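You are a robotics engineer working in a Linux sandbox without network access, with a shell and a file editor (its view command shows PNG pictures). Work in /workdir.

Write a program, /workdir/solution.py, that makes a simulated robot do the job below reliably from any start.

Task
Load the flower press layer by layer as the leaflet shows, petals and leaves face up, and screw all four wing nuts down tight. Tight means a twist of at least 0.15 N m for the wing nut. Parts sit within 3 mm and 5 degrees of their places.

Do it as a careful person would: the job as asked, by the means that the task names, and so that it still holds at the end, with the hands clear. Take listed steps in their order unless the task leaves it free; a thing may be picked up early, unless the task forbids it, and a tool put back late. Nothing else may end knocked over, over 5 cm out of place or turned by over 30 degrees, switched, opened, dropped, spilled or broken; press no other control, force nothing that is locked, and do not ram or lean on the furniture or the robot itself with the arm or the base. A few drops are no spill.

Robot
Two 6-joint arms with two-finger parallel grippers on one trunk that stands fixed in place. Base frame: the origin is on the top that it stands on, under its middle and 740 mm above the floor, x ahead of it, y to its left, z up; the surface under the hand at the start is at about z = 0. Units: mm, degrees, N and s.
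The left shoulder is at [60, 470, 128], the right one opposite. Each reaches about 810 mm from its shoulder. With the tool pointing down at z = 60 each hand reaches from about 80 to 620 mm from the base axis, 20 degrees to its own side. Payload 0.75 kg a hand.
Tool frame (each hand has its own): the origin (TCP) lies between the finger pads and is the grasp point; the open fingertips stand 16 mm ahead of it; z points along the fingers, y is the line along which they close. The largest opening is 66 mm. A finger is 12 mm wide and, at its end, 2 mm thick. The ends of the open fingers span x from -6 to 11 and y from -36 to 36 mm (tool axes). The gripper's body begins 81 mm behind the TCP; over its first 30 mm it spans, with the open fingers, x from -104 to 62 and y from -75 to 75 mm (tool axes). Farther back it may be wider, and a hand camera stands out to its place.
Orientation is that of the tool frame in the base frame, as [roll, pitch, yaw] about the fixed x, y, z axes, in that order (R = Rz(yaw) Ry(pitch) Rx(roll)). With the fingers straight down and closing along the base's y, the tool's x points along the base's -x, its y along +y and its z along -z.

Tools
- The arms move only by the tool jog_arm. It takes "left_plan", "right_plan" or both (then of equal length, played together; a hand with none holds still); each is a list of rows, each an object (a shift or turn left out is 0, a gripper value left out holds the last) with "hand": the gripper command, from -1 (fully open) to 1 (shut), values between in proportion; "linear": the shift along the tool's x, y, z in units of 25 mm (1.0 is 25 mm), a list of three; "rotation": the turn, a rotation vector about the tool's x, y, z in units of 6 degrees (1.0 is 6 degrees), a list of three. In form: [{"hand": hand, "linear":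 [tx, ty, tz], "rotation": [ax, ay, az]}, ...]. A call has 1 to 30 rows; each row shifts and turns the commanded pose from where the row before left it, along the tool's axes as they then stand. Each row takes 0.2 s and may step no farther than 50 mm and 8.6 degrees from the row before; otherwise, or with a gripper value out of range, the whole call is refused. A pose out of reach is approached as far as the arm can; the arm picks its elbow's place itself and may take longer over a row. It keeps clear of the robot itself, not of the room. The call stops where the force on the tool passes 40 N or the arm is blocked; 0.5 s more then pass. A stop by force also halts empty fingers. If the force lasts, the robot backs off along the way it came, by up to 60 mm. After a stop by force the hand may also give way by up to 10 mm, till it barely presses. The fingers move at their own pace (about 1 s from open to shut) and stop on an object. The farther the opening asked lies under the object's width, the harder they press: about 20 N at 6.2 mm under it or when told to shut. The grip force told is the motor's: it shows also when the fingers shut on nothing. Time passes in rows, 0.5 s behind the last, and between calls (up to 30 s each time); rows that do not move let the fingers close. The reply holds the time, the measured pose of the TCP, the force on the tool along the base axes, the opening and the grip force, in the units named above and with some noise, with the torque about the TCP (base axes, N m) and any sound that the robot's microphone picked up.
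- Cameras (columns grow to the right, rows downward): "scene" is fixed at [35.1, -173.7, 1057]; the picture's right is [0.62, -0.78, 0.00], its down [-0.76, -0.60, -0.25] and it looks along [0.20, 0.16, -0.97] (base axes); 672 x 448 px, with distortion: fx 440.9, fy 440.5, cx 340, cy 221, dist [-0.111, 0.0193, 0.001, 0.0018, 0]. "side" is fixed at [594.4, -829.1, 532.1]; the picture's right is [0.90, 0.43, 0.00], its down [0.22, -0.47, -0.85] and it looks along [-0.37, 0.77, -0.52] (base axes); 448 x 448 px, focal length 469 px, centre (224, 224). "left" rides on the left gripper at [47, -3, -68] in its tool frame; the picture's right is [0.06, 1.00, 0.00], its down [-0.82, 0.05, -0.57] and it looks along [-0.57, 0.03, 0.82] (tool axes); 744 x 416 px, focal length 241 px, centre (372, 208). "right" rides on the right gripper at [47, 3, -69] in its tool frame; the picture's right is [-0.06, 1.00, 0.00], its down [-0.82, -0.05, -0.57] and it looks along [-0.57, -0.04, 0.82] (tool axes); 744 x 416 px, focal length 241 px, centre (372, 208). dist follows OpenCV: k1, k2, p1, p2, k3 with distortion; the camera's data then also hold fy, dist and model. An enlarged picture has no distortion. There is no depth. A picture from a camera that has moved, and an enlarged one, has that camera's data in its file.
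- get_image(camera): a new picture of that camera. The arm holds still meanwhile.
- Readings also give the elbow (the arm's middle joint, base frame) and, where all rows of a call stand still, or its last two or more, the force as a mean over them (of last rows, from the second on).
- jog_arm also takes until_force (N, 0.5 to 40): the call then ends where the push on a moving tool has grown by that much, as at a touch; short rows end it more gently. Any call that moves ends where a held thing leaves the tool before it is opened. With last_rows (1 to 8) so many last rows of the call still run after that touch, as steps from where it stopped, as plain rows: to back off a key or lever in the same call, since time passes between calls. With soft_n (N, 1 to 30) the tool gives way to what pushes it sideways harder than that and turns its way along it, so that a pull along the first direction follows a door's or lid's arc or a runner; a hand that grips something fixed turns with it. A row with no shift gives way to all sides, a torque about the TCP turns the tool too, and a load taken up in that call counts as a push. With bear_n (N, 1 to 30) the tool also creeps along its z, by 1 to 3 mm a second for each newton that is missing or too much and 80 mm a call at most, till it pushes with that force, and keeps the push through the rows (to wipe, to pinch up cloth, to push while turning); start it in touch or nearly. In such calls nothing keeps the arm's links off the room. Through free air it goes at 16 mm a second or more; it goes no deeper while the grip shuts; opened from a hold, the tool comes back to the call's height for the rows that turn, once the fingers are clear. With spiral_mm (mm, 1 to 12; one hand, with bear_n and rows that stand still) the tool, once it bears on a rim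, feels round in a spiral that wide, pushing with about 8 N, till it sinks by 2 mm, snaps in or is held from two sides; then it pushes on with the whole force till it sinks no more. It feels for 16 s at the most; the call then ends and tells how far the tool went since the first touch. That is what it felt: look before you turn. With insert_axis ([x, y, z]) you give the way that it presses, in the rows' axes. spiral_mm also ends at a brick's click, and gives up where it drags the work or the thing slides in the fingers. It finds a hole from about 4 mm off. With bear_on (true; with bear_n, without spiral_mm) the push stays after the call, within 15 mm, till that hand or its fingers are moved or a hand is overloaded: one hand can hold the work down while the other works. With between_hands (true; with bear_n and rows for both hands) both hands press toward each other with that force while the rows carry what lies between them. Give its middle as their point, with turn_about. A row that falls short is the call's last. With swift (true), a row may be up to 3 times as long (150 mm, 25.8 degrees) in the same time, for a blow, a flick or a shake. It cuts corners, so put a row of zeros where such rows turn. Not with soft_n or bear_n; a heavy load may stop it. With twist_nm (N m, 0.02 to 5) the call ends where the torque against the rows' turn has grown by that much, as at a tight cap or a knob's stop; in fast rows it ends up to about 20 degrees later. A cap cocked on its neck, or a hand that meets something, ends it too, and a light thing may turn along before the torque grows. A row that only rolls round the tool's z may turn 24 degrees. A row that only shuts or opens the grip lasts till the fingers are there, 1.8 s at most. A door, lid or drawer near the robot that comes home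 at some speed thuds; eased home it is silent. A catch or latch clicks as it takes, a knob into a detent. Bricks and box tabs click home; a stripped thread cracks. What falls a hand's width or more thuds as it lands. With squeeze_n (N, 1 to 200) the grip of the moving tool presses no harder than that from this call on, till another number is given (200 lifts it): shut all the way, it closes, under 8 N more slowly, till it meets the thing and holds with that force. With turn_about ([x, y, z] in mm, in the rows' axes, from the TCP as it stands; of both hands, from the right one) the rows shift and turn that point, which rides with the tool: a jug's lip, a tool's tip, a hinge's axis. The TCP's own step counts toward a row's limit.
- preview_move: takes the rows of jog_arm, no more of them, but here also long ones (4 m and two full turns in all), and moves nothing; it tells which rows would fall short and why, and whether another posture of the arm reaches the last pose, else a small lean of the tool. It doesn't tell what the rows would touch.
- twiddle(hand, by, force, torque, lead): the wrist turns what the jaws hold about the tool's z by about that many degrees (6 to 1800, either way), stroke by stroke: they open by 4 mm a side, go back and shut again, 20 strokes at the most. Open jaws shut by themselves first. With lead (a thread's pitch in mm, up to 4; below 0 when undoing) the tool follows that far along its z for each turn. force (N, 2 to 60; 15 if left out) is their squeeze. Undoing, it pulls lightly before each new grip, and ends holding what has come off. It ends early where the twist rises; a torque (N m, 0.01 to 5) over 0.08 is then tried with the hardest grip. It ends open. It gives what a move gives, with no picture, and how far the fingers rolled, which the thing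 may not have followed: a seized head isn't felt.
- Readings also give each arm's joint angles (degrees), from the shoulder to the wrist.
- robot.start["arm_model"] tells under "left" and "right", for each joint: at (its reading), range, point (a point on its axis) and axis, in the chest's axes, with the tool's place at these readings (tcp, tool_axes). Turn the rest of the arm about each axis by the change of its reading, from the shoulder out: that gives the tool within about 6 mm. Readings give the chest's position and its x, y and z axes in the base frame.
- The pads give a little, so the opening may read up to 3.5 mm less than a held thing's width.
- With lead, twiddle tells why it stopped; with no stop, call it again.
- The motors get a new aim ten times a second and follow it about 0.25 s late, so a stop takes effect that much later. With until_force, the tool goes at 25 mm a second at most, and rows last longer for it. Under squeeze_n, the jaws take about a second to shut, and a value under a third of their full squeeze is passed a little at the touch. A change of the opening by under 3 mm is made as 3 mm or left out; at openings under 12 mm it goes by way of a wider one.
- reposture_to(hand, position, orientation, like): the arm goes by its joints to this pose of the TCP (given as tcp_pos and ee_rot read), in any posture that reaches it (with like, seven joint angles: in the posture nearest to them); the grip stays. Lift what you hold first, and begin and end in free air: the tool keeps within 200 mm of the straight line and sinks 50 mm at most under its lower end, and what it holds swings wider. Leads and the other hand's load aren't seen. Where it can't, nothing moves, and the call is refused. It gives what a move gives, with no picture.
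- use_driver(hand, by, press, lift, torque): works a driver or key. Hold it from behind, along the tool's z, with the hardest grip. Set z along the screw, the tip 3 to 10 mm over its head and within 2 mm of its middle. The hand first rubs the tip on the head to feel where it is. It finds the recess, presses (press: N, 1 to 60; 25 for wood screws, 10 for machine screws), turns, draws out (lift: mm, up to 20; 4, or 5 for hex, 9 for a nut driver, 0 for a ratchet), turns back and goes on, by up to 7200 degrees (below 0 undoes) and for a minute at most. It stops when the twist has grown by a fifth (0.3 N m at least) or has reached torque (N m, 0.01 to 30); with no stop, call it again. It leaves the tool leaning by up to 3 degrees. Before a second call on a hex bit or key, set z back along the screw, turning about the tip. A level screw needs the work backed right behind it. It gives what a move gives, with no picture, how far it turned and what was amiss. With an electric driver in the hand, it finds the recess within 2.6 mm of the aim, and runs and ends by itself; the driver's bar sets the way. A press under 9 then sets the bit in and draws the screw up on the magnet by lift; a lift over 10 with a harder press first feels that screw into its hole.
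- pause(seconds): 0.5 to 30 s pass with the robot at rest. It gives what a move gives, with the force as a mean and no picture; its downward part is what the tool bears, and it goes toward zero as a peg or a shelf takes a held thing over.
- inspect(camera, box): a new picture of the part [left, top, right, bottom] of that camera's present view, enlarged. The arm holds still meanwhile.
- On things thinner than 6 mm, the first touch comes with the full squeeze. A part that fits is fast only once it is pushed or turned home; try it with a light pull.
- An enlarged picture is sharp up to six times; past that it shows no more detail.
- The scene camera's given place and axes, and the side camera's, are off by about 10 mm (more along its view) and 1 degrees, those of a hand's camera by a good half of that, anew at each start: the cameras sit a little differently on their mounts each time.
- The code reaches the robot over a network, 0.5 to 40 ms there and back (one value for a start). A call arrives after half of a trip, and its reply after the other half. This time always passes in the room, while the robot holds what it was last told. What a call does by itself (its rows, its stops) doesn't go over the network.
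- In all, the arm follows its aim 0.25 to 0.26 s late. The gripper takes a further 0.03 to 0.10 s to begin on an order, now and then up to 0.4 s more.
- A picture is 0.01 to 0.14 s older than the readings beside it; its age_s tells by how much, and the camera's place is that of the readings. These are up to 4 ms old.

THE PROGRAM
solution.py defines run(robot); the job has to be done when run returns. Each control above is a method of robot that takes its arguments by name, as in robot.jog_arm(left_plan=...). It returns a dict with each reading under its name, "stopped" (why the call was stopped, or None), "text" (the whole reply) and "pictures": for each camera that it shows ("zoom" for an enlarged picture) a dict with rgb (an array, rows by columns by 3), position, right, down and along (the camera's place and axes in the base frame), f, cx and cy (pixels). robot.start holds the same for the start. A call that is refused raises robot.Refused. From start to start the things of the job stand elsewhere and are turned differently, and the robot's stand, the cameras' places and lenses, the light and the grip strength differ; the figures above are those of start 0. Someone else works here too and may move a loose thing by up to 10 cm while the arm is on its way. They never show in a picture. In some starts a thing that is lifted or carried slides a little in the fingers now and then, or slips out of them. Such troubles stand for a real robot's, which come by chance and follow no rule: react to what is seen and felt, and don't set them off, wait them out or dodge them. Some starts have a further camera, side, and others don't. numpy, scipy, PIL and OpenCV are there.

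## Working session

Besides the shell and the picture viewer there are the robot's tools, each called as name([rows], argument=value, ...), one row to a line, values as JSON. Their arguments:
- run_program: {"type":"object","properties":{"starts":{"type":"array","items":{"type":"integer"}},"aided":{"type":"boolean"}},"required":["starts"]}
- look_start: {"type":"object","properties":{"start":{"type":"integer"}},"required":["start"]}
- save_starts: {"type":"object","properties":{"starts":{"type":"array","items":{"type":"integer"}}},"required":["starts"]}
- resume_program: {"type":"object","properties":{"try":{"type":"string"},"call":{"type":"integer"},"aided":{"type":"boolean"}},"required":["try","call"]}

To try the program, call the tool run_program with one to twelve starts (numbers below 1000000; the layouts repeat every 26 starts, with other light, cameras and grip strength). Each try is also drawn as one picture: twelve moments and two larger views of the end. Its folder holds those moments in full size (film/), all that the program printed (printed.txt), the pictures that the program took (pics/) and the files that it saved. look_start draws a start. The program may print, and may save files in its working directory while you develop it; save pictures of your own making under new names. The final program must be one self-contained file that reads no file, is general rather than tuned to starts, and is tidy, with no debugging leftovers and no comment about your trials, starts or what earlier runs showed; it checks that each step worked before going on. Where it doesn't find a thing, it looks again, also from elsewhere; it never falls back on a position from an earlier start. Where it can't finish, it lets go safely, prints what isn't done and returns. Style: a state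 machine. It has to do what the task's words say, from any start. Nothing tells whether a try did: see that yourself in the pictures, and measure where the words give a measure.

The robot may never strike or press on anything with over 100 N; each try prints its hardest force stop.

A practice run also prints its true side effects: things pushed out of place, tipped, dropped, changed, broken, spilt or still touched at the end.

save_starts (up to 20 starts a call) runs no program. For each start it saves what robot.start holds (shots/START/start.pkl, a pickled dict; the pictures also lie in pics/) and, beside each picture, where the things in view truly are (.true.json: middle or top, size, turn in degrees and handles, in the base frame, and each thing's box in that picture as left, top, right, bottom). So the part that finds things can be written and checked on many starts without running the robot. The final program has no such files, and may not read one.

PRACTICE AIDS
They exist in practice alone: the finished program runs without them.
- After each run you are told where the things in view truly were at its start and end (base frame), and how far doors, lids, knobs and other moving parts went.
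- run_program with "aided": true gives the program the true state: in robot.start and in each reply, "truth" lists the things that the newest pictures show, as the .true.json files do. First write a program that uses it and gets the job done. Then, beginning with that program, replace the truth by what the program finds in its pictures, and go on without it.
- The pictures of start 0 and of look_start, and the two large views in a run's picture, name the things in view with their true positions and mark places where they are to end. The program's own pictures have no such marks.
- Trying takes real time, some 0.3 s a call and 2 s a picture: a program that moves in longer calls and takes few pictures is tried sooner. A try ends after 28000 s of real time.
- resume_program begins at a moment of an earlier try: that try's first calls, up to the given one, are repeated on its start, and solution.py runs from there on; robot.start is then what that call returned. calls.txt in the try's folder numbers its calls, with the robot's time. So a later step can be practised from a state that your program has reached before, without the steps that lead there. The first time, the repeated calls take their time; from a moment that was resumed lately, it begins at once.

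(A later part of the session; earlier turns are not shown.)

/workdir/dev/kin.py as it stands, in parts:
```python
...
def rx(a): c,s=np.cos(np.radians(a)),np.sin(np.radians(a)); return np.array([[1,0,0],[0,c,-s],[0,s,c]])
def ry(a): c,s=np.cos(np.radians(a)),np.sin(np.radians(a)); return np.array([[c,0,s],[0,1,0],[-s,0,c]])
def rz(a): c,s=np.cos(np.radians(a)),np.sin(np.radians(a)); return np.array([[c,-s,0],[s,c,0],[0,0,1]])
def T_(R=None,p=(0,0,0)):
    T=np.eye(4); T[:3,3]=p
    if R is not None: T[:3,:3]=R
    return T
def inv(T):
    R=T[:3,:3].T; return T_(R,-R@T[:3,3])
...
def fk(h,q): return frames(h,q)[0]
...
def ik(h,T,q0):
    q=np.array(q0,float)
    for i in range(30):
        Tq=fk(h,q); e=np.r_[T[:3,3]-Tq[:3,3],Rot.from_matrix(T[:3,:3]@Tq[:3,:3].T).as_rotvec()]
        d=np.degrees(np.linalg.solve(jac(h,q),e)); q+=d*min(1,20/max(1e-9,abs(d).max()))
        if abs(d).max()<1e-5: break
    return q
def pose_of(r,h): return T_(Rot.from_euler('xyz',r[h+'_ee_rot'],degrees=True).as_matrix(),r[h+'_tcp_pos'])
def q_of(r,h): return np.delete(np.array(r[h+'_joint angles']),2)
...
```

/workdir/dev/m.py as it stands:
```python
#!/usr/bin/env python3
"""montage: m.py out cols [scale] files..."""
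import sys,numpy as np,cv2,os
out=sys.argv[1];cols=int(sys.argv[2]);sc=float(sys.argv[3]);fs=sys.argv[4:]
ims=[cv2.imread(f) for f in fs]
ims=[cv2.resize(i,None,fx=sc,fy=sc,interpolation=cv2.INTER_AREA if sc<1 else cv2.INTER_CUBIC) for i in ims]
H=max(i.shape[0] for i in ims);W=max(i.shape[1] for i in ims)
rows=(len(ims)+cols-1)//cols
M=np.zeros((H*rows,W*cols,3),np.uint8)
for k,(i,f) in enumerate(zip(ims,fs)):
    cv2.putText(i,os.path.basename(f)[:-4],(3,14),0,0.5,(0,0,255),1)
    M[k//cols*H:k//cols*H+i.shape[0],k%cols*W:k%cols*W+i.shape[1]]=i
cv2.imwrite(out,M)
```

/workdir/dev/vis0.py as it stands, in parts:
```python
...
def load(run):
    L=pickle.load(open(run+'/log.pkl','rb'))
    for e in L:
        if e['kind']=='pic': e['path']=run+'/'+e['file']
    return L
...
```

```bash
cd /workdir; cat > lay.py <<'E'
import json,glob,numpy as np,pickle
L={}
for s in range(26):
    th={}
    for f in glob.glob(f'shots/{s}/pics/*.true.json'):
        for t in json.load(open(f))['things']:
            th[(t['name'],tuple(t['centre']))]=t
    L[s]=list(th.values())
    g=lambda n:[t for t in L[s] if t['name']==n]
    f=lambda t:'(%d,%d,%d)'%(t['centre'][0],t['centre'][1],t['yaw'])
    b=g('press base')[0]; c=np.array(b['centre'][:2])
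    cards=sorted(g('press card'),key=lambda t:t['centre'][1]); bl=sorted(g('blotter'),key=lambda t:t['centre'][1])
    print(s,'base',f(b),'dL %d dR %d'%(np.hypot(*(c-[60,470])),np.hypot(*(c-[60,-470]))),'card0',f(cards[0]),'bl0',f(bl[0]),'top',*map(f,g('top board')),'col',*map(f,g('collar')),'nut',*map(f,g('wing nut')))
pickle.dump(L,open('v/lay.pkl','wb'))
E
python lay.py
```

```text
0 base (299,-99,-4) dL 617 dR 441 card0 (181,56,9) bl0 (354,88,12) top (465,-259,-82) col (464,-47,-123) (186,-185,-80) (292,-318,-16) (274,-276,-7) nut (129,-61,88) (191,-244,-99)
1 base (395,-29,19) dL 601 dR 553 card0 (262,114,1) bl0 (438,122,4) top (453,-173,-6) col (196,-58,78) (225,-109,68) (334,-150,116) (200,-364,-113) nut (178,-125,-161) (335,-209,-30)
2 base (304,70,-169) dL 468 dR 592 card0 (243,240,-8) bl0 (418,219,-5) top (425,-143,145) col (187,-258,115) (476,-27,87) (328,-366,156) (70,-188,-84) nut (113,-12,-163) (287,-109,163)
3 base (374,-107,107) dL 656 dR 479 card0 (187,94,-10) bl0 (361,68,-7) top (453,-347,162) col (488,-90,101) (276,-132,-32) (167,-192,78) (148,-149,5) nut (213,-257,65) (261,-193,161)
4 base (336,77,159) dL 480 dR 612 card0 (256,234,1) bl0 (431,242,4) top (448,-100,106) col (162,166,-81) (282,-87,96) (87,-199,-6) (364,-218,-79) nut (73,-39,-145) (308,-129,87)
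5 base (443,-244,3) dL 810 dR 444 card0 (193,207,-16) bl0 (363,162,-13) top (429,-409,-156) col (417,-157,-44) (274,35,-128) (350,2,-132) (293,-238,154) nut (415,-94,150) (273,-196,-178)
6 base (371,-27,15) dL 586 dR 541 card0 (229,104,2) bl0 (404,113,5) top (439,-248,-90) col (132,-317,70) (192,-63,-10) (201,-5,81) (441,-400,180) nut (293,-255,98) (246,-254,28)
7 base (127,-61,102) dL 535 dR 414 card0 (252,125,2) bl0 (427,136,5) top (435,-305,-127) col (270,-387,34) (265,-440,-133) (305,-120,145) (455,-117,174) nut (151,-217,41) (233,-246,21)
8 base (286,-48,-14) dL 565 dR 478 card0 (259,142,0) bl0 (435,147,3) top (541,-328,137) col (479,22,-23) (396,-289,-84) (244,-176,137) (367,-250,50) nut (303,-144,99) (277,-239,60)
9 base (279,-42,86) dL 556 dR 480 card0 (237,100,7) bl0 (411,125,10) top (456,-251,-74) col (96,-283,150) (418,23,-57) (269,-362,-107) (485,-392,99) nut (438,-73,159) (339,-213,-79)
10 base (274,-53,-107) dL 565 dR 468 card0 (210,119,-8) bl0 (385,98,-5) top (443,-118,-102) col (380,10,-108) (353,-450,-6) (279,-475,55) (202,-186,173) nut (341,-198,6) (92,-240,119)
11 base (315,-25,-155) dL 556 dR 512 card0 (250,118,-2) bl0 (426,115,1) top (362,-203,65) col (463,-370,-141) (458,-73,53) (90,-251,3) nut (142,-170,21) (209,-254,7) (345,-362,-157)
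12 base (313,31,121) dL 506 dR 561 card0 (254,213,-5) bl0 (430,201,-2) top (385,-265,-29) col (104,-349,179) (284,-117,112) (80,-145,129) (207,-230,131) nut (88,-11,-42) (338,-152,141)
13 base (397,-59,164) dL 627 dR 531 card0 (261,88,10) bl0 (433,122,13) top (438,-250,-116) col (212,-357,136) (335,-410,166) (226,-42,50) (328,-205,118) nut (185,-139,11) (258,-204,60)
14 base (301,-51,-112) dL 574 dR 483 card0 (205,131,-8) bl0 (380,111,-5) top (402,-330,-105) col (303,-375,-157) (481,-34,-109) (151,-105,-70) (215,-477,21) nut (243,-187,20) (326,-212,167)
15 base (411,-154,95) dL 715 dR 472 card0 (200,48,-5) bl0 (375,38,-2) top (475,-406,-98) col (333,-262,67) (128,-277,-75) (487,-159,-147) (273,-32,-78) nut (324,-187,-16) (225,-261,178)
16 base (325,-49,70) dL 582 dR 497 card0 (266,115,-1) bl0 (442,117,2) top (374,-422,-18) col (146,-57,-56) (180,-252,-67) (203,25,160) (265,-174,-85) nut (381,-192,165) (75,-217,14)
17 base (427,-51,-68) dL 637 dR 557 card0 (204,122,-7) bl0 (379,105,-4) top (430,-461,-96) col (483,-262,148) (212,-46,177) (311,-133,-142) (245,-307,-69) nut (393,-180,13) (222,-173,158)
18 base (326,-38,-154) dL 573 dR 507 card0 (190,132,-13) bl0 (362,98,-10) top (437,-308,-88) col (312,-327,-71) (447,-69,69) (386,-169,-97) (446,-140,172) nut (140,-199,72) (309,-384,-78)
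19 base (367,-22,-10) dL 579 dR 543 card0 (215,93,1) bl0 (390,101,4) top (269,-514,21) col (118,-262,-98) (220,-202,78) (204,-348,-107) (247,-110,80) nut (263,-163,-164) (188,-258,-148)
20 base (249,58,-128) dL 453 dR 560 card0 (224,233,-10) bl0 (398,208,-7) top (459,-231,-177) col (431,-123,-130) (174,-165,-40) (508,-67,-105) (412,-77,77) nut (298,-150,-25) (300,-201,-23)
21 base (236,-39,-147) dL 538 dR 465 card0 (255,149,-5) bl0 (431,139,-2) top (438,-192,-82) col (229,-239,49) (291,69,68) (326,-291,174) (355,-210,-121) nut (235,-143,7) (208,-324,-50)
22 base (315,-135,98) dL 656 dR 421 card0 (184,19,-7) bl0 (360,3,-4) top (400,-334,109) col (410,-75,53) (282,-439,118) (284,-301,148) (441,-165,-4) nut (179,-80,-156) (154,-215,166)
23 base (431,-151,-119) dL 723 dR 489 card0 (226,128,-6) bl0 (401,113,-3) top (398,-323,159) col (282,-121,152) (374,35,-56) (359,-499,147) (126,-295,161) nut (226,-114,29) (171,-140,4)
24 base (330,-45,-90) dL 581 dR 503 card0 (204,113,-6) bl0 (379,99,-3) top (458,-266,1) col (192,-35,-50) (230,25,100) (395,-152,-147) (242,-125,34) nut (238,-72,-124) (269,-218,-146)
25 base (395,65,9) dL 525 dR 631 card0 (252,230,-3) bl0 (428,226,0) top (404,-238,172) col (265,-396,28) (454,-100,102) (248,37,-106) (501,-66,-14) nut (221,-48,108) (314,-53,129)
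```

```bash
cd /workdir; ls runs/009_start0 | head -50; ls runs/009_start0/pics | head -12; ls runs/009_start0/pics | wc -l; cat runs/009_start0/pics/$(ls runs/009_start0/pics | grep json | tail -1); echo; head -c 1500 runs/009_start0/calls.txt; df -h /workdir | tail -1; du -sh runs; tail -40 solution.py
```

```text
calls.txt
film
film.png
i001.png
i002.png
i003.png
i004.png
i005.png
i006.png
i007.png
i008.png
i009.png
i010.png
i011.png
i012.png
i013.png
i014.png
i015.png
i016.png
i017.png
i018.png
log.pkl
pics
printed.txt
solution.py
000_left.json
000_left.png
000_right.json
000_right.png
000_scene.json
000_scene.png
000_side.json
000_side.png
006_zoom.json
006_zoom.png
011_zoom.json
011_zoom.png
44
{"position": [343.1, -92.3, 206.7], "right": [-0.9996, 0.0141, -0.0246], "down": [-0.0164, 0.4235, 0.9058], "along": [0.0232, 0.9058, -0.4231], "f": 944.5, "cx": 373.6, "cy": 579.3, "age_s": 0.042}
1 2.8 s jog_arm
2 3.5 s jog_arm
3 5.2 s jog_arm
4 7.5 s jog_arm
5 7.5 s inspect
6 8.7 s jog_arm
7 10.6 s jog_arm
8 12.7 s jog_arm
9 12.7 s inspect
10 13.9 s jog_arm
11 16.8 s jog_arm
12 18.9 s jog_arm
13 18.9 s inspect
14 20.0 s jog_arm
15 23.1 s jog_arm
16 25.4 s jog_arm
17 25.4 s inspect
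18 26.5 s jog_arm
19 31.4 s jog_arm
20 33.8 s jog_arm
21 33.8 s inspect
22 34.9 s jog_arm
23 36.8 s jog_arm
24 39.0 s jog_arm
25 39.0 s inspect
26 40.1 s jog_arm
27 42.4 s jog_arm
28 43.7 s jog_arm
29 43.8 s inspect
30 44.5 s jog_arm
31 46.2 s jog_arm
32 47.5 s jog_arm
33 47.5 s inspect
34 48.3 s jog_arm
35 50.2 s jog_arm
36 51.5 s jog_arm
37 51.5 s inspect
38 52.3 s jog_arm
39 54.2 s jog_arm
40 56.1 s jog_arm
41 56.1 s inspect
42 57.1 s jog_arm
43 59.0 s jog_arm
44 61.1 s jog_arm
45 61.1 s inspect
46 62.3 s jog_arm
47 64.6 s jog_arm
48 66.1 s jog_arm
49 66.1 s inspect
50 66.9 s jog_arm
51 68.6 s jog_arm
52 70.3 s jog_arm
53 70.3 s inspect
54 71.2 s jog_arm
55 73.6 s jog_arm
56 74.9 s jog_arm
57 74.9 s inspect
58 75.7 s jog_arm
59 78.8 s jog_arm
60 80.1 s jog_arm
61 80.1 s inspect
62 80.8 s jog_arm
63 82.8 s jog_arm
64 84.1 s jog_arm
65 84.1 s inspect
66 84.8 s jog_arm
67 85.9 s jog_arm
68 88.1 s jog_arm
69 88.1 s inspect
70 89.2 s jog_arm
71 90.7 s jog_arm
72 92.0 s jog_arm
73 92.1 s inspect
/dev/vda        252G  1.9G   80G   3% /
343M	runs
        r=s.r.get_image(camera=cam) if box is None else s.r.inspect(camera=cam,box=[float(x) for x in box])
        s.note('pic',r,cam=cam,tag=tag); return list(r['pictures'].values())[0]
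def truth(b,name): return [t for t in b.st['truth'] if t['name']==name]
def proj(p,X):
    c=(np.atleast_2d(X)-p['position'])@np.c_[p['right'],p['down'],p['along']]
    return c[:,:2]/c[:,2:]*p['f']+[p['cx'],p['cy']]
def expm(x): return T_(Rot.from_rotvec(x[3:]).as_matrix(),x[:3])
def run(robot):
    b=Bot(robot); h='right'
    b.go('left',T_(down(-20),[300,380,280]))
    off=np.array([-0.94,-0.23,-0.19,1.09,1.61,3.02])
    CAM=T_(Rot.from_euler('ZYX',[93.42,0,-35.1],degrees=True).as_matrix(),[47.45,2.57,-68.28])@expm(np.array([-2.44,3.66,-1.4,-0.34*.01745,-0.16*.01745,0]))
    def look(tag,c,yaw,tilt,d,size,v=-100,roll=0):
        R=down(yaw,tilt,roll); c=np.array(c,float)
        ray=CAM@np.r_[np.array([0,v/240.7,1])/np.hypot(v/240.7,1)*d,1]
        T=T_(R,c-R@ray[:3]); q=ik(h,T,q_of(b.st,h))-off
        up=b.cmd[h].copy(); up[2,3]=max(up[2,3],120); Tc=fk(h,q); Tc[2,3]+=4; up2=Tc.copy(); up2[2,3]=max(up2[2,3],120)
        b.play(h,b.line(h,up)); b.play(h,b.line(h,up2)); b.play(h,b.line(h,Tc,15)+[Tc]*3)
        C=fk(h,ik(h,pose_of(b.st,h),q_of(b.st,h))+off)@CAM; x=inv(C)@np.r_[c,1]; u=x[:2]/x[2]*240.7+[372,208]; r=size/x[2]*240.7
        b.pic(h,[max(0,u[0]-r),max(0,u[1]-r),u[0]+r,u[1]+r],tag=tag); b.log[-1]['C']=C
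        print(tag,yaw,tilt,T[:3,3].round(),b.log[-1]['file'])
    look('nut',[191,-244,7],-9,-10,115,20)
    look('nut',[191,-244,7],-9,40,135,20,-60)
    look('nut',[191,-244,7],81,40,135,20,-60)
    look('nut',[191,-244,7],171,40,135,20,-60)
    look('collar',[274,-276,5],0,-10,115,15)
    look('collar',[274,-276,5],20,40,135,15,-60)
    look('top',[465,-259,12],8,-10,200,55)
    look('top',[465,-259,12],8,35,220,55)
    look('top',[465,-259,12],60,35,220,70)
    look('knob',[465,-259,25],8,40,150,25,-60)
    look('hole',[465-28*.99-62*.139,-259-28*.139+62*.99,12],8,-10,125,16)
    look('stud',[299-62-2,-99-28+4,65],0,40,125,15,-60)
    look('stud',[299-62-2,-99-28+4,20],45,40,190,30,-60)
    look('stud',[299-62-2,-99-28+4,73],0,-10,115,15)
    look('card',[181,56,19],99,-10,210,55)
    look('card',[181,56,19],99,35,220,55)
    look('card',[235,60,15],99,42,150,30,-60)
    look('blot',[354,88,19],90,30,260,55)
    b.save()
```

```bash
cd /workdir; python dev/m.py v/a.png 2 0.8 runs/009_start0/i00{1,2,3,4}.png runs/009_start0/i0{15,16}.png
```

```text
(no output)
```

View /workdir/v/a.png

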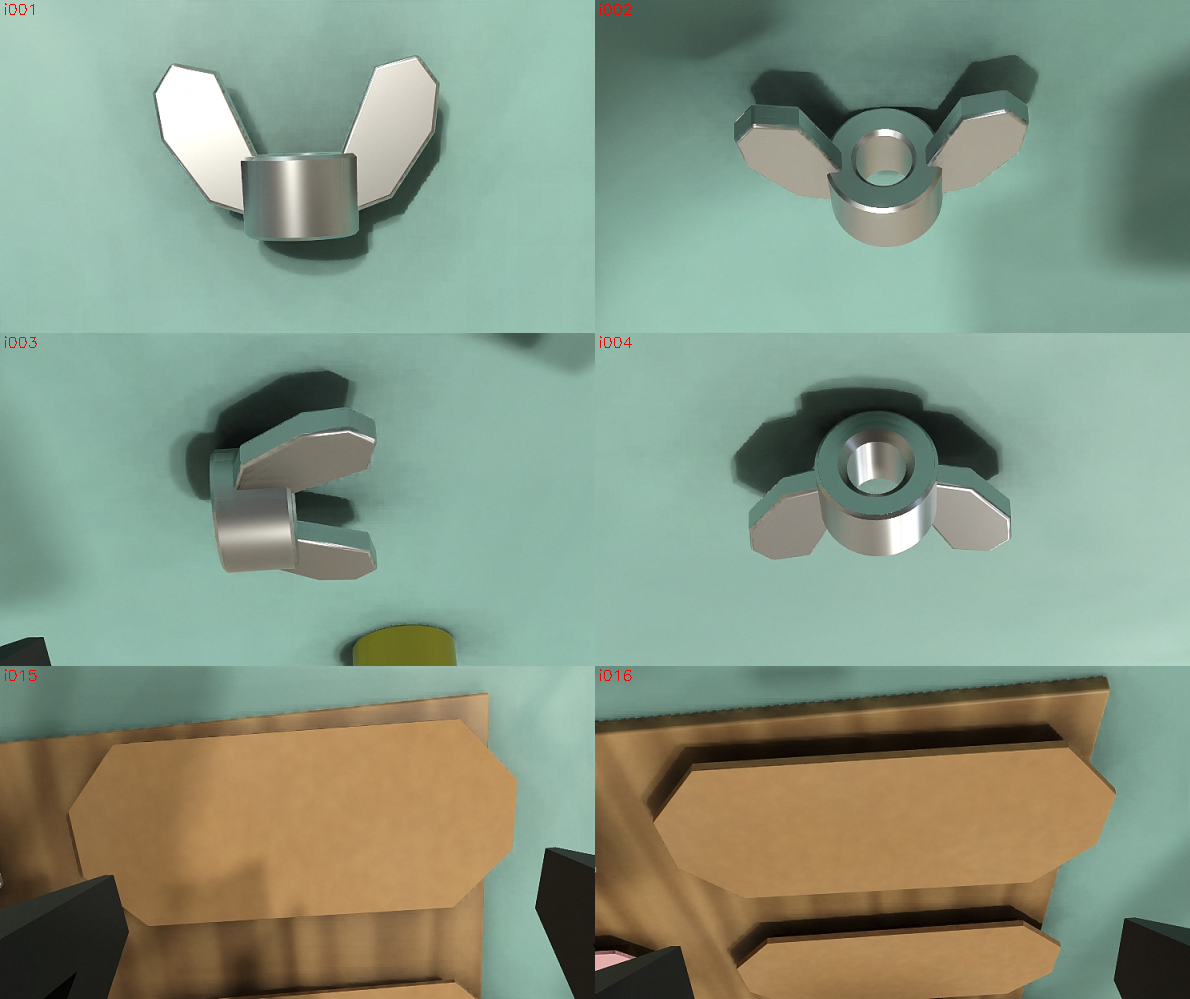

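```bash
cd /workdir; cat > dev/x.py <<'E'
import cv2, pickle
np.set_printoptions(precision=1,suppress=True,linewidth=200)
def down(yaw=0,tilt=0,roll=0): return rz(yaw)@ry(-tilt)@rx(roll)@np.diag([-1.,1,-1])
def expm(x): return T_(Rot.from_rotvec(x[3:]).as_matrix(),x[:3])
OFF={'right':np.array([-0.94,-0.23,-0.19,1.09,1.61,3.02]),'left':np.array([1.73,0.44,-0.43,-4.48,-1.86,0.48])}
AWAY=np.array([1,-2.5,1,1.5,1.5,1.5])
class Arm:
    def __init__(s,robot,h):
        s.r=robot; s.h=h; s.off=OFF[h]; s.hand=-1; s.read(robot.start); s.aim=s.q.copy(); s.lag=np.array([0,.6,.6,0,0,0.])
    def read(s,r):
        s.st=r; s.q=ik(s.h,pose_of(r,s.h),q_of(r,s.h)); s.F=np.array(r[s.h+'_wrist_force']); s.M=np.array(r[s.h+'_torque']); s.g=r[s.h+'_finger_gap']; s.gf=r[s.h+'_grip_force']; return r
    def pose(s): return fk(s.h,s.q+s.off)
    def goal(s): return fk(s.h,s.aim+s.lag+s.off)
    def solve(s,T,q0=None): return ik(s.h,T,(s.aim if q0 is None else q0)+s.off+s.lag)-s.off-s.lag
    def send(s,qs,**k):
        for i in range(0,len(qs),30):
            rows=[]
            for q in qs[i:i+30]:
                D=inv(fk(s.h,s.aim))@fk(s.h,q); s.aim=np.array(q)
                rows.append({'hand':float(s.hand),'linear':[float(x) for x in D[:3,3]/25],'rotation':[float(x) for x in Rot.from_matrix(D[:3,:3]).as_rotvec(degrees=True)/6]})
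            r=s.read(s.r.jog_arm(**{s.h+'_plan':rows},**k))
            if r['stopped']: print('   STOP',r['stopped']); s.aim=s.q-s.lag; break
        return r
    def path(s,T,step=30,ang=7):
        T0=s.goal(); q0=s.aim; rv=Rot.from_matrix(T0[:3,:3].T@T[:3,:3]).as_rotvec(degrees=True)
        n=int(max(1,np.ceil(np.linalg.norm(T[:3,3]-T0[:3,3])/step),np.ceil(np.linalg.norm(rv)/ang)))
        v=np.ones(n) if n<2 else np.r_[.3,.7,np.ones(n-1),.6,.3,.1]; out=[]
        for u in np.cumsum(v)/v.sum():
            q0=s.solve(T_(T0[:3,:3]@Rot.from_rotvec(rv*u,degrees=True).as_matrix(),T0[:3,3]*(1-u)+T[:3,3]*u),q0); out.append(q0)
        return out
    def go(s,p,R=None,step=30,rest=0,**k):
        T=T_(s.goal()[:3,:3] if R is None else R,p); qs=s.path(T,step); return s.send(qs+[qs[-1]]*rest,**k)
    def by(s,d,**k): return s.go(s.goal()[:3,3]+d,**k)
    def travel(s,p,R,z=150):
        g=s.goal()[:3,3]
        if g[2]<z-5: s.go([g[0],g[1],z])
        s.go([p[0],p[1],max(z,p[2])],R)
        if p[2]<z: s.go(p)
    def settle(s,p,R=None,tol=.7,n=6):
        T=T_(s.goal()[:3,:3] if R is None else R,p); qt=s.solve(T)+s.lag; lags=[]
        for i in range(n):
            qc=qt-s.lag; s.send([qc+AWAY*u for u in (1,1,1,.6,.3,.1,0,0)]); lags.append(s.q-qc); s.lag=np.mean(lags,0)
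            e=s.pose()[:3,3]-T[:3,3]
            if np.hypot(*e[:2])<tol and abs(e[2])<2*tol: break
        print('   settle',i+1,e)
    def gap(s,g,n=1,**k): s.hand=1-2*g/66; return s.send([s.aim]*n,**k)
    def say(s,tag=''):
        T=s.pose(); print(f"{tag:14s} t={s.st['t']:.1f} p",T[:3,3],'aim',s.goal()[:3,3],'F',s.F,'M',(s.M*100).round(),'gap',s.g,'grip',s.gf,[l for l in s.st['text'].split('\n') if 'ound' in l or 'heard' in l])
NP=[0]
def pic(robot,cam,box=None,names=(),near=None):
    r=robot.get_image(camera=cam) if box is None else robot.inspect(camera=cam,box=[float(x) for x in box])
    p=list(r['pictures'].values())[0]; NP[0]+=1; cv2.imwrite(f'i{NP[0]:03d}.png',p['rgb'][...,::-1])
    print('   pic',NP[0],cam,[(t['name'],t['centre'],t['yaw'],t['tilt'],t['foot_top_z']) for t in r.get('truth',[]) if t['name'] in names and (near is None or np.hypot(t['centre'][0]-near[0],t['centre'][1]-near[1])<45)])
    return r
def side(robot,X,half,names=(),cam='side'):
    p=robot.start['pictures'][cam]; c=(np.array(X,float)-p['position'])@np.c_[p['right'],p['down'],p['along']]
    u=c[:2]/c[2]*p['f']+[p['cx'],p['cy']]; r=half/c[2]*p['f']
    return pic(robot,cam,[u[0]-r,u[1]-r,u[0]+r,u[1]+r],names,X)
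E
cat > dev/e1.py <<'E'
def run(robot):
    L=Arm(robot,'left'); R=Arm(robot,'right')
    R.go([350,-350,250],down(0))
    N=('press card','blotter','press pad')
    for (x,y,yaw),sq in zip([(181,56,9),(165,144,11),(148,233,12),(354,88,12),(338,177,9),(305,354,12),(321,265,11)],[2,6,15,2,4,10,5]):
        print('=== sheet',x,y,'squeeze',sq)
        L.travel([x,y,48],down(yaw),80); L.settle([x,y,48],down(yaw)); L.by([0,0,-20],step=6,rest=1); L.say('down')
        r=L.gap(0,1,squeeze_n=sq); L.say('shut')
        if sq==2: print(r['text'])
        L.by([0,0,30],step=8,rest=1); L.say('lifted'); pic(robot,'left',None,N,(x,y))
        L.by([0,0,-30],step=8,rest=1); L.say('back'); L.gap(66,1); L.say('open'); L.by([0,0,50]); pic(robot,'left',None,N,(x,y))
    L.travel([300,380,250],down(-20))
    print('=== base')
    c=np.array([299,-99,0])+rz(-4)@[-62,-28,0]; yaw=-4+24.3-90
    R.travel([c[0],c[1],100],down(yaw+180)); R.settle([c[0],c[1],100]); R.by([0,0,-45],step=10,rest=1); R.say('down')
    R.gap(0,1); R.say('shut'); R.by([0,0,25],step=5,rest=3); R.say('lifted'); side(robot,[299,-99,50],120,('press base',))
    R.by([70,0,0],step=10,rest=1); R.go(R.goal()[:3,3],down(yaw+180+35)); R.say('moved'); pic(robot,'side',None,('press base',))
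    R.by([0,0,-25],step=5,rest=1); R.say('down'); R.gap(66,1); R.by([0,0,100]); pic(robot,'side',None,('press base',))
E
cat dev/kin.py dev/x.py dev/e1.py > solution.py
```

```text
(no output)
```

run_program(starts=[0], aided=true)

```text
start 0: the program ran to its end; ended at 186 s after 109 calls; force stops 0; side effects: none; picture: runs/010_start0/film.png
truly, at the start (base frame, mm): press base middle [299.0, -99.0, 37.0], turned -4.0 degrees; press card middle [181.0, 56.0, 18.0], turned 9.0 degrees; blotter middle [338.0, 177.0, 17.0], turned 9.0 degrees; press card middle [165.0, 144.0, 18.0], turned 11.0 degrees; blotter middle [305.0, 354.0, 17.0], turned 12.0 degrees; press card middle [148.0, 233.0, 18.0], turned 12.0 degrees; blotter middle [354.0, 88.0, 17.0], turned 12.0 degrees; press card middle [132.0, 321.0, 18.0], turned 9.0 degrees; press pad middle [321.0, 265.0, 19.0], turned 11.0 degrees; top board middle [465.0, -259.0, 19.0], turned -82.0 degrees; collar middle [464.0, -47.0, 5.0], turned -123.0 degrees; collar middle [186.0, -185.0, 5.0], turned -80.0 degrees; collar middle [292.0, -318.0, 5.0], turned -16.0 degrees; collar middle [274.0, -276.0, 5.0], turned -7.0 degrees; wing nut middle [129.0, -61.0, 7.0], turned 88.0 degrees; wing nut middle [191.0, -244.0, 7.0], turned -99.0 degrees
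truly, at the end (base frame, mm): press base middle [365.0, -85.0, 37.0], turned 7.0 degrees; press card middle [180.0, 59.0, 18.0], turned 9.0 degrees; blotter middle [337.0, 180.0, 17.0], turned 8.0 degrees; press card middle [165.0, 147.0, 18.0], turned 12.0 degrees; blotter middle [304.0, 356.0, 17.0], turned 11.0 degrees; press card middle [148.0, 235.0, 18.0], turned 11.0 degrees; blotter middle [354.0, 93.0, 17.0], turned 12.0 degrees; press card middle [132.0, 321.0, 18.0], turned 9.0 degrees; press pad middle [320.0, 267.0, 19.0], turned 9.0 degrees; top board middle [465.0, -259.0, 19.0], turned -82.0 degrees; collar middle [464.0, -47.0, 5.0], turned -123.0 degrees; collar middle [186.0, -185.0, 5.0], turned -80.0 degrees; collar middle [292.0, -318.0, 5.0], turned -16.0 degrees; collar middle [274.0, -276.0, 5.0], turned -7.0 degrees; wing nut middle [129.0, -61.0, 7.0], turned 88.0 degrees; wing nut middle [191.0, -244.0, 7.0], turned -99.0 degrees
im [305.1 354.2  28.3] F [ 1.9 -0.3  3.5] M [11. 18. -3.] gap 65.5 grip 0.1 []
shut           t=126.6 p [310.4 352.4  31.2] aim [305.1 354.2  28.3] F [ 1.4 -0.7  4.1] M [ 8. 15. -3.] gap 59.5 grip 10.1 []
lifted         t=128.9 p [305.5 355.1  54.8] aim [305.1 354.2  58.3] F [-0.1  0.2 -5.8] M [-12. -17.   5.] gap 59.5 grip 9.0 []
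   pic 11 left [('blotter', [300.0, 357.0, 40.0], 12.0, 1, [38.0, 42.0])]
back           t=131.3 p [310.1 353.1  31.7] aim [305.1 354.2  28.3] F [ 1.9 -1.   3.5] M [15. 21. -6.] gap 59.5 grip 9.6 []
open           t=132.0 p [309.7 353.1  30.6] aim [305.1 354.2  28.3] F [-1.   1.   1.8] M [ -4. -17.   1.] gap 66.0 grip 0.1 []
   pic 12 left [('blotter', [304.0, 356.0, 17.0], 11.0, 0, [16.0, 18.0])]
=== sheet 321 265 squeeze 5
   settle 2 [ 0.1  0.4 -0.2]
down           t=144.2 p [326.5 262.8  30.5] aim [321.1 265.2  27.9] F [ 0.4 -0.2  3.2] M [14. 16. -7.] gap 66.0 grip 0.1 []
shut           t=145.5 p [326.8 263.   30.1] aim [321.1 265.2  27.9] F [ 1.8 -1.6  4.3] M [22. 10. -1.] gap 59.8 grip 4.7 []
lifted         t=147.8 p [322.1 267.   50.8] aim [321.1 265.2  57.9] F [-0.2  0.1 -5.4] M [-18. -16.   5.] gap 59.8 grip 5.2 []
   pic 13 left [('press pad', [316.0, 270.0, 39.0], 11.0, 1, [35.0, 42.0])]
back           t=150.2 p [327.2 262.8  30. ] aim [321.1 265.2  27.9] F [-0.3  1.1  8.5] M [29. 22. -9.] gap 59.8 grip 5.7 []
open           t=150.9 p [326.8 262.9  28. ] aim [321.1 265.2  27.9] F [-0.8  1.2  2.5] M [-2. -8. -1.] gap 65.8 grip 0.0 []
   pic 14 left [('press pad', [320.0, 267.0, 19.0], 9.0, 0, [16.0, 21.0])]
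=== base
   settle 2 [-0.6  0.3 -0.1]
down           t=170.2 p [ 237.9 -120.3   58.9] aim [ 234.9 -122.5   54.9] F [0.  0.3 2.6] M [-16.  16.  -2.] gap 66.0 grip 0.0 []
shut           t=171.7 p [ 235.2 -120.5   57.5] aim [ 234.9 -122.5   54.9] F [-3.2 -3.7  2.8] M [27.  5. -6.] gap 5.2 grip 20.0 []
lifted         t=174.6 p [ 236.5 -127.5   64.6] aim [ 234.9 -122.5   79.9] F [  2.3   2.4 -12.2] M [11.  5.  0.] gap 5.2 grip 19.9 []
   pic 15 side [('press base', [300.0, -103.0, 40.0], -1.0, 3, [0.0, 81.0])]
moved          t=179.9 p [ 303.1 -125.    74.7] aim [ 304.9 -122.5   79.9] F [-6.8 -8.2 -4.2] M [-10.  13.  -2.] gap 5.5 grip 20.0 []
   pic 16 side [('press base', [361.0, -89.0, 44.0], 7.0, 6, [-1.0, 89.0])]
down           t=182.4 p [ 305.4 -120.9   59.9] aim [ 304.9 -122.5   54.9] F [-4.1 -4.5 13. ] M [-25.  17.  -4.] gap 5.2 grip 19.8 []
   pic 17 side [('press base', [365.0, -85.0, 37.0], 7.0, 0, [0.0, 73.0])]
```

```bash
cd /workdir; cat runs/010_start0/printed.txt | head -90; python dev/m.py v/a.png 3 0.6 runs/010_start0/i0{01,02,07,13,15,16}.png
```

```text
=== sheet 181 56 squeeze 2
   settle 2 [ 0.6  0.3 -0.6]
down           t=13.8 p [182.8  51.2  32.1] aim [181.3  56.1  27.7] F [ 0.5 -0.8  3.9] M [20. 16.  3.] gap 66.0 grip 0.1 []
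shut           t=15.4 p [183.   51.3  32. ] aim [181.3  56.1  27.7] F [ 0.9 -1.9  4.3] M [ 7. 11. -1.] gap 59.8 grip 2.2 []
t: 15.4
left_tcp_pos: [180.0, 58.7, 33.8]
left_ee_rot: [179.2, -3.9, -167.3]
left_wrist_force: [0.9, -1.9, 4.3]
left_mean force: [0.33, -0.8, 3.69]
left_torque: [0.07, 0.11, -0.01]
left_finger_gap: 59.8
left_grip_force: 2.2
left_joint angles: [71.9, 22.9, 0.0, 96.7, 4.4, 61.6, 82.4]
left_elbow: [112.9, 307.1, 381.2]
right_tcp_pos: [356.7, -344.7, 251.8]
right_ee_rot: [-179.9, 1.9, -176.2]
right_wrist_force: [3.7, 3.2, 0.9]
right_mean force: [4.3, 2.05, 1.68]
right_torque: [0.01, 0.08, -0.01]
right_finger_gap: 66.0
right_grip_force: 0.0
right_joint angles: [23.3, -8.1, 0.0, 94.7, -0.7, 91.7, 19.5]
right_elbow: [75.1, -463.0, 433.1]
left joints allow a turn about the tool's z of: [250.0, -90.0]
chest position: [0.1, 0.1, 128.1]
chest axes: [[1.0, 0.0, 0.0], [0.0, 1.0, 0.0], [0.0, 0.0, 1.0]]
lifted         t=17.7 p [181.7  56.   49. ] aim [181.3  56.1  57.7] F [ 0.5 -0.8 -5.6] M [-23.  -9.  -1.] gap 59.8 grip 2.6 []
   pic 1 left [('press card', [180.0, 60.0, 35.0], 9.0, 1, [32.0, 37.0])]
back           t=20.1 p [182.9  50.3  32.4] aim [181.3  56.1  27.7] F [ 1.1 -0.9  3.6] M [23.  0. -7.] gap 59.8 grip 2.2 []
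open           t=21.0 p [183.   50.5  32.1] aim [181.3  56.1  27.7] F [ 0.2 -0.9  3.5] M [21. 16. -1.] gap 66.0 grip 0.0 []
   pic 2 left [('press card', [180.0, 59.0, 18.0], 9.0, 0, [16.0, 19.0])]
=== sheet 165 144 squeeze 6
   settle 2 [-0.4 -0.4  0. ]
down           t=33.0 p [167.8 137.5  31.7] aim [164.8 143.8  28. ] F [ 0.8 -1.9  4.5] M [18. 12.  7.] gap 66.0 grip 0.1 []
shut           t=34.3 p [168.2 137.6  31.1] aim [164.8 143.8  28. ] F [ 1.2 -3.1  4.9] M [21. 12.  3.] gap 59.5 grip 4.9 []
lifted         t=36.6 p [167.2 143.7  51.6] aim [164.8 143.8  58. ] F [-0.3  0.3 -6.5] M [-20. -11.  -2.] gap 59.5 grip 4.9 []
   pic 3 left [('press card', [165.0, 148.0, 38.0], 12.0, 2, [35.0, 40.0])]
back           t=39.0 p [168.3 138.7  31.4] aim [164.8 143.8  28. ] F [ 1.4 -1.7  3.3] M [20. -2. -6.] gap 59.5 grip 5.6 []
open           t=39.7 p [168.4 138.4  31.1] aim [164.8 143.8  28. ] F [ 0.6 -1.1  2.9] M [17. 15.  2.] gap 65.5 grip 0.0 []
   pic 4 left [('press card', [165.0, 147.0, 18.0], 12.0, 0, [16.0, 19.0])]
=== sheet 148 233 squeeze 15
   settle 4 [0.3 0.2 0.1]
down           t=56.1 p [149.4 227.5  32.3] aim [148.1 233.1  28. ] F [ 0.7 -1.7  4. ] M [21. 13. -4.] gap 65.5 grip 0.0 []
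shut           t=57.0 p [149.4 227.7  32. ] aim [148.1 233.1  28. ] F [-2.7  2.7  6.6] M [ 1. -3.  3.] gap 59.2 grip 12.9 []
lifted         t=59.4 p [147.9 233.   54.7] aim [148.1 233.1  58. ] F [ 0.3  0.3 -7.4] M [-17.  -4.   6.] gap 59.2 grip 13.5 []
   pic 5 left [('press card', [147.0, 238.0, 39.0], 12.0, 1, [37.0, 42.0])]
back           t=61.7 p [150.1 226.6  32. ] aim [148.1 233.1  28. ] F [-0.1 -0.9 11. ] M [ 33.   9. -10.] gap 59.2 grip 13.4 []
open           t=62.6 p [150.  227.4  30.8] aim [148.1 233.1  28. ] F [ 0.2 -2.6  3.8] M [24.  5. -5.] gap 66.0 grip 0.0 []
   pic 6 left [('press card', [148.0, 235.0, 18.0], 11.0, 0, [16.0, 19.0])]
=== sheet 354 88 squeeze 2
   settle 6 [-1.9  0.4 -0.3]
down           t=84.3 p [356.5  86.5  31.6] aim [353.7  88.1  28. ] F [ 1.8 -0.8  3.2] M [20. 16.  1.] gap 66.0 grip 0.0 []
shut           t=86.2 p [357.   87.1  31.1] aim [353.7  88.1  28. ] F [-1.2  1.4  4.4] M [ 4. -1.  1.] gap 59.8 grip 2.0 []
t: 86.2
left_tcp_pos: [352.2, 93.2, 33.2]
left_ee_rot: [-179.5, -4.1, -165.2]
left_wrist_force: [-1.2, 1.4, 4.4]
left_mean force: [-0.54, 0.71, 3.75]
left_torque: [0.04, -0.01, 0.01]
left_finger_gap: 59.8
left_grip_force: 2.0
left_joint angles: [50.5, 31.3, 0.0, 82.5, 4.4, 67.5, 63.5]
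left_elbow: [191.0, 310.9, 354.0]
right_tcp_pos: [355.7, -345.6, 253.4]
right_ee_rot: [180.0, 2.2, -176.3]
right_wrist_force: [0.9, 0.9, 0.6]
right_mean force: [1.14, 0.53, 0.59]
right_torque: [0.0, 0.05, -0.03]
right_finger_gap: 66.0
right_grip_force: 0.0
right_joint angles: [23.2, -8.6, 0.0, 94.9, -0.7, 91.6, 19.5]
right_elbow: [73.0, -463.9, 433.8]
left joints allow a turn about the tool's z of: [240.0, -110.0]
chest position: [0.1, 0.1, 128.1]
chest axes: [[1.0, 0.0, 0.0], [0.0, 1.0, 0.0], [0.0, 0.0, 1.0]]
lifted         t=88.5 p [354.5  91.   44.3] aim [353.7  88.1  58. ] F [ 1.  -0.2 -5.9] M [-19.  -9.   3.] gap 59.8 grip 2.7 []
   pic 7 left [('blotter', [351.0, 94.0, 30.0], 13.0, 2, [28.0, 32.0])]
back           t=90.8 p [357.9  85.7  31.7] aim [353.7  88.1  28. ] F [ 2.1 -2.4  3.4] M [14. 13.  0.] gap 59.8 grip 2.0 []
open           t=91.8 p [357.8  86.   30.5] aim [353.7  88.1  28. ] F [ 0.9 -2.4  3. ] M [17. 14. -6.] gap 66.0 grip 0.2 []
   pic 8 left [('blotter', [354.0, 93.0, 17.0], 12.0, 0, [16.0, 18.0])]
=== sheet 338 177 squeeze 4
   settle 2 [ 0.2  0.5 -0.9]
down           t=103.9 p [342.6 174.6  31.4] aim [338.1 177.3  27.6] F [ 2.  -0.9  4. ] M [ 9. 23.  3.] gap 66.0 grip 0.1 []
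shut           t=105.0 p [342.6 174.7  31.2] aim [338.1 177.3  27.6] F [ 1.1 -0.8  5.8] M [24.  9. -6.] gap 59.8 grip 5.6 []
lifted         t=107.4 p [338.5 179.5  47.4] aim [338.1 177.3  57.6] F [ 0.1 -0.1 -5.8] M [-20. -13.   3.] gap 59.5 grip 5.4 []
   pic 9 left [('blotter', [333.0, 183.0, 33.0], 10.0, 1, [32.0, 35.0])]
back           t=109.7 p [343.6 173.9  31.9] aim [338.1 177.3  27.6] F [ 0.8 -1.3  3.5] M [18. 15. -3.] gap 59.5 grip 5.0 []
open           t=110.7 p [343.4 174.1  31.4] aim [338.1 177.3  27.6] F [ 1.3 -1.4  3.4] M [16.  5. -4.] gap 65.5 grip 0.0 []
   pic 10 left [('blotter', [337.0, 180.0, 17.0], 8.0, 0, [16.0, 18.0])]
=== sheet 305 354 squeeze 10
```

View /workdir/v/a.png

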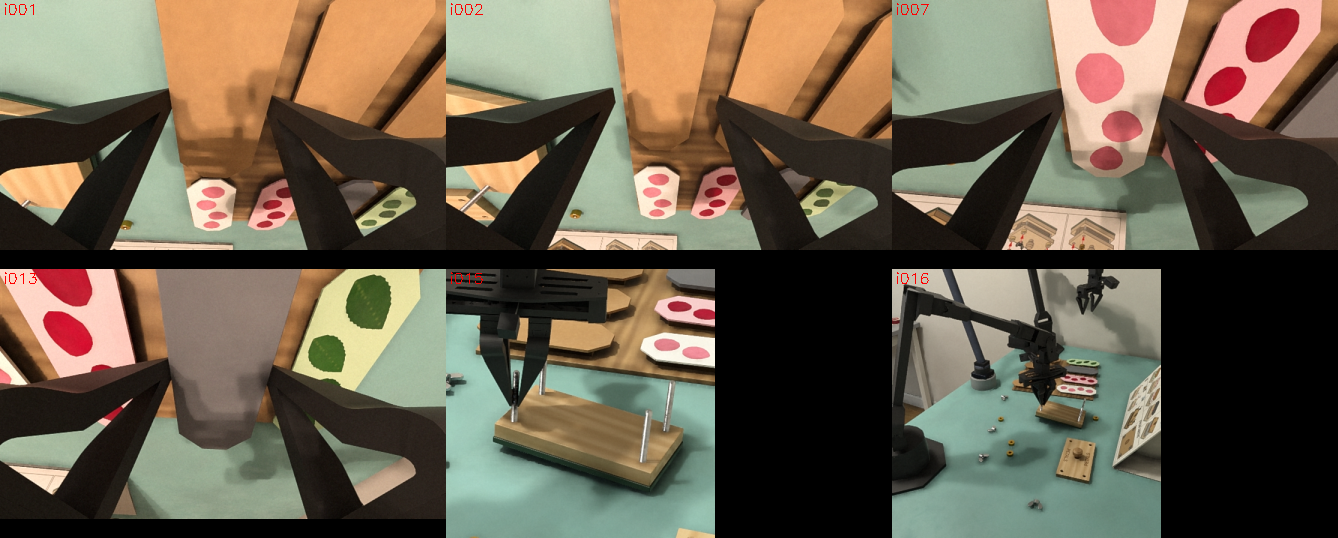

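```bash
cd /workdir; cat > dev/e2.py <<'E'
def run(robot):
    np.set_printoptions(precision=2,suppress=True,linewidth=200)
    R=Arm(robot,'right'); L=Arm(robot,'left'); rng=np.random.default_rng(1); log=[]
    L.go([300,380,280],down(-20))
    def rec(tag,A): log.append((tag,A.h,A.aim.copy(),A.q.copy(),A.F.copy(),A.M.copy()))
    for A,pts in ((R,[(250,-60),(230,-300),(420,-100),(330,-430)]),(L,[(230,20),(350,200),(200,250)])):
      for p in pts:
        A.go([*p,170],down(rng.uniform(-30,30))); q0=A.aim.copy()
        for name,prof in (('ease',(1,1,1,.6,.3,.1,0,0)),('snap',(1,1,0,0,0)),('dith',(1,1,-.6,-.6,.4,.4,-.25,-.25,.12,.12,0,0))):
          for sg in (1,-1):
            for i in range(3):
                qc=q0+rng.uniform(-.5,.5,6); A.send([qc+sg*np.array([1,-2.5,-1.5,1.5,1.5,1.5])*u for u in prof]); rec((name,sg,p),A)
        for i in range(5):
            qc=A.aim+np.r_[0,0,0,rng.uniform(-.3,.3,3)]; A.send([qc+np.array([0,0,0,1.5,1.5,1.5])*u for u in (1,1,.6,.3,.1,0,0)]); rec(('wrist',1,p),A)
        A.send([q0+np.array([1,-2.5,-1.5,1.5,1.5,1.5])*u for u in (1,1,1,.6,.3,.1,0,0)]); rec(('sh',0,p),A)
        for i in range(5):
            qc=A.aim.copy(); A.send([qc+np.array([0,.5,0,0,0,0])*u for u in (.5,1,1)]); rec(('sh',1,p),A)
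      A.go([300,380 if A is L else -380,280],down(0))
    pickle.dump(log,open('log.pkl','wb'))
E
cat dev/kin.py dev/x.py dev/e2.py > solution.py
```

```text
(no output)
```

run_program(starts=[0,8], aided=true)

```text
start 0: the program crashed; ended at 148 s after 75 calls; force stops 0; side effects: none; picture: runs/011_start0/film.png
truly, at the start (base frame, mm): press base middle [299.0, -99.0, 37.0], turned -4.0 degrees; press card middle [181.0, 56.0, 18.0], turned 9.0 degrees; blotter middle [338.0, 177.0, 17.0], turned 9.0 degrees; press card middle [165.0, 144.0, 18.0], turned 11.0 degrees; blotter middle [305.0, 354.0, 17.0], turned 12.0 degrees; press card middle [148.0, 233.0, 18.0], turned 12.0 degrees; blotter middle [354.0, 88.0, 17.0], turned 12.0 degrees; press card middle [132.0, 321.0, 18.0], turned 9.0 degrees; press pad middle [321.0, 265.0, 19.0], turned 11.0 degrees; top board middle [465.0, -259.0, 19.0], turned -82.0 degrees; collar middle [464.0, -47.0, 5.0], turned -123.0 degrees; collar middle [186.0, -185.0, 5.0], turned -80.0 degrees; collar middle [292.0, -318.0, 5.0], turned -16.0 degrees; collar middle [274.0, -276.0, 5.0], turned -7.0 degrees; wing nut middle [129.0, -61.0, 7.0], turned 88.0 degrees; wing nut middle [191.0, -244.0, 7.0], turned -99.0 degrees
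truly, at the end (base frame, mm): press base middle [299.0, -99.0, 37.0], turned -4.0 degrees; press card middle [181.0, 56.0, 18.0], turned 9.0 degrees; blotter middle [338.0, 177.0, 17.0], turned 9.0 degrees; press card middle [165.0, 144.0, 18.0], turned 11.0 degrees; blotter middle [305.0, 354.0, 17.0], turned 12.0 degrees; press card middle [148.0, 233.0, 18.0], turned 12.0 degrees; blotter middle [354.0, 88.0, 17.0], turned 12.0 degrees; press card middle [132.0, 321.0, 18.0], turned 9.0 degrees; press pad middle [321.0, 265.0, 19.0], turned 11.0 degrees; top board middle [465.0, -259.0, 19.0], turned -82.0 degrees; collar middle [464.0, -47.0, 5.0], turned -123.0 degrees; collar middle [186.0, -185.0, 5.0], turned -80.0 degrees; collar middle [292.0, -318.0, 5.0], turned -16.0 degrees; collar middle [274.0, -276.0, 5.0], turned -7.0 degrees; wing nut middle [129.0, -61.0, 7.0], turned 88.0 degrees; wing nut middle [191.0, -244.0, 7.0], turned -99.0 degrees
Traceback (most recent call last):
  File "solution.py", line 108, in run
    qc=q0+rng.uniform(-.5,.5,6); A.send([qc+sg*np.array([1,-2.5,-1.5,1.5,1.5,1.5])*u for u in prof]); rec((name,sg,p),A)
                                 ~~~~~~^^^^^^^^^^^^^^^^^^^^^^^^^^^^^^^^^^^^^^^^^^^^^^^^^^^^^^^^^^^^^
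  File "solution.py", line 59, in send
    r=s.read(s.r.jog_arm(**{s.h+'_plan':rows},**k))
             ~~~~~~~~~~~^^^^^^^^^^^^^^^^^^^^^^^^^^
Refused: row 3 steps farther than a row can; nothing moved

start 8: the program crashed; ended at 148 s after 75 calls; force stops 0; side effects: none; picture: runs/011_start8/film.png
truly, at the start (base frame, mm): press base middle [286.0, -48.0, 37.0], turned -14.0 degrees; press card middle [259.0, 142.0, 18.0], turned 0.0 degrees; blotter middle [432.0, 237.0, 17.0], turned 0.0 degrees; press card middle [256.0, 232.0, 18.0], turned 2.0 degrees; blotter middle [427.0, 417.0, 17.0], turned 3.0 degrees; press card middle [253.0, 322.0, 18.0], turned 3.0 degrees; blotter middle [435.0, 147.0, 17.0], turned 3.0 degrees; press card middle [251.0, 412.0, 18.0], turned 0.0 degrees; press pad middle [429.0, 327.0, 19.0], turned 2.0 degrees; top board middle [541.0, -328.0, 19.0], turned 137.0 degrees; collar middle [479.0, 22.0, 5.0], turned -23.0 degrees; collar middle [396.0, -289.0, 5.0], turned -84.0 degrees; collar middle [244.0, -176.0, 5.0], turned 137.0 degrees; collar middle [367.0, -250.0, 5.0], turned 50.0 degrees; wing nut middle [303.0, -144.0, 7.0], turned 99.0 degrees; wing nut middle [277.0, -239.0, 7.0], turned 60.0 degrees
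truly, at the end (base frame, mm): press base middle [286.0, -48.0, 37.0], turned -14.0 degrees; press card middle [259.0, 142.0, 18.0], turned 0.0 degrees; blotter middle [432.0, 237.0, 17.0], turned 0.0 degrees; press card middle [256.0, 232.0, 18.0], turned 2.0 degrees; blotter middle [427.0, 417.0, 17.0], turned 3.0 degrees; press card middle [253.0, 322.0, 18.0], turned 3.0 degrees; blotter middle [435.0, 147.0, 17.0], turned 3.0 degrees; press card middle [251.0, 412.0, 18.0], turned 0.0 degrees; press pad middle [429.0, 327.0, 19.0], turned 2.0 degrees; top board middle [541.0, -328.0, 19.0], turned 137.0 degrees; collar middle [479.0, 22.0, 5.0], turned -23.0 degrees; collar middle [396.0, -289.0, 5.0], turned -84.0 degrees; collar middle [244.0, -176.0, 5.0], turned 137.0 degrees; collar middle [367.0, -250.0, 5.0], turned 50.0 degrees; wing nut middle [303.0, -144.0, 7.0], turned 99.0 degrees; wing nut middle [277.0, -239.0, 7.0], turned 60.0 degrees
Traceback (most recent call last):
  File "solution.py", line 108, in run
    qc=q0+rng.uniform(-.5,.5,6); A.send([qc+sg*np.array([1,-2.5,-1.5,1.5,1.5,1.5])*u for u in prof]); rec((name,sg,p),A)
                                 ~~~~~~^^^^^^^^^^^^^^^^^^^^^^^^^^^^^^^^^^^^^^^^^^^^^^^^^^^^^^^^^^^^^
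  File "solution.py", line 59, in send
    r=s.read(s.r.jog_arm(**{s.h+'_plan':rows},**k))
             ~~~~~~~~~~~^^^^^^^^^^^^^^^^^^^^^^^^^^
Refused: row 3 steps farther than a row can; nothing moved
```

```bash
cd /workdir; sed -i "s/('dith',(1,1,-.6,-.6,.4,.4,-.25,-.25,.12,.12,0,0))/('dith',(.7,.7,-.5,-.5,.38,.38,-.28,-.28,.2,.2,-.12,-.12,0,0))/" dev/e2.py; cat dev/kin.py dev/x.py dev/e2.py > solution.py
cat > a2.py <<'E'
import pickle,sys,numpy as np,collections
np.set_printoptions(precision=2,suppress=True,linewidth=200)
for run in sys.argv[1:]:
    L=pickle.load(open(run+'/log.pkl','rb')); G=collections.OrderedDict()
    for tag,h,aim,q,F,M in L: G.setdefault((h,)+tag,[]).append((aim,q))
    S=collections.defaultdict(list)
    for k,v in G.items():
        a=np.array([x[0] for x in v]); q=np.array([x[1] for x in v]); d=q-a
        if k[1]=='sh':
            if k[2]==0: q0=q[0]
            else: print(k,'dq',(q[:,1]-q0[1]),'others',np.abs(q-q0).max(0))
        else:
            S[k[1:3]].append(d.var(0,ddof=1))
            if k[1] in('ease','dith'): print(k,'mean',d.mean(0))
    for k,v in S.items(): print(k,'std',np.sqrt(np.mean(v,0)))
E
```

```text
(no output)
```

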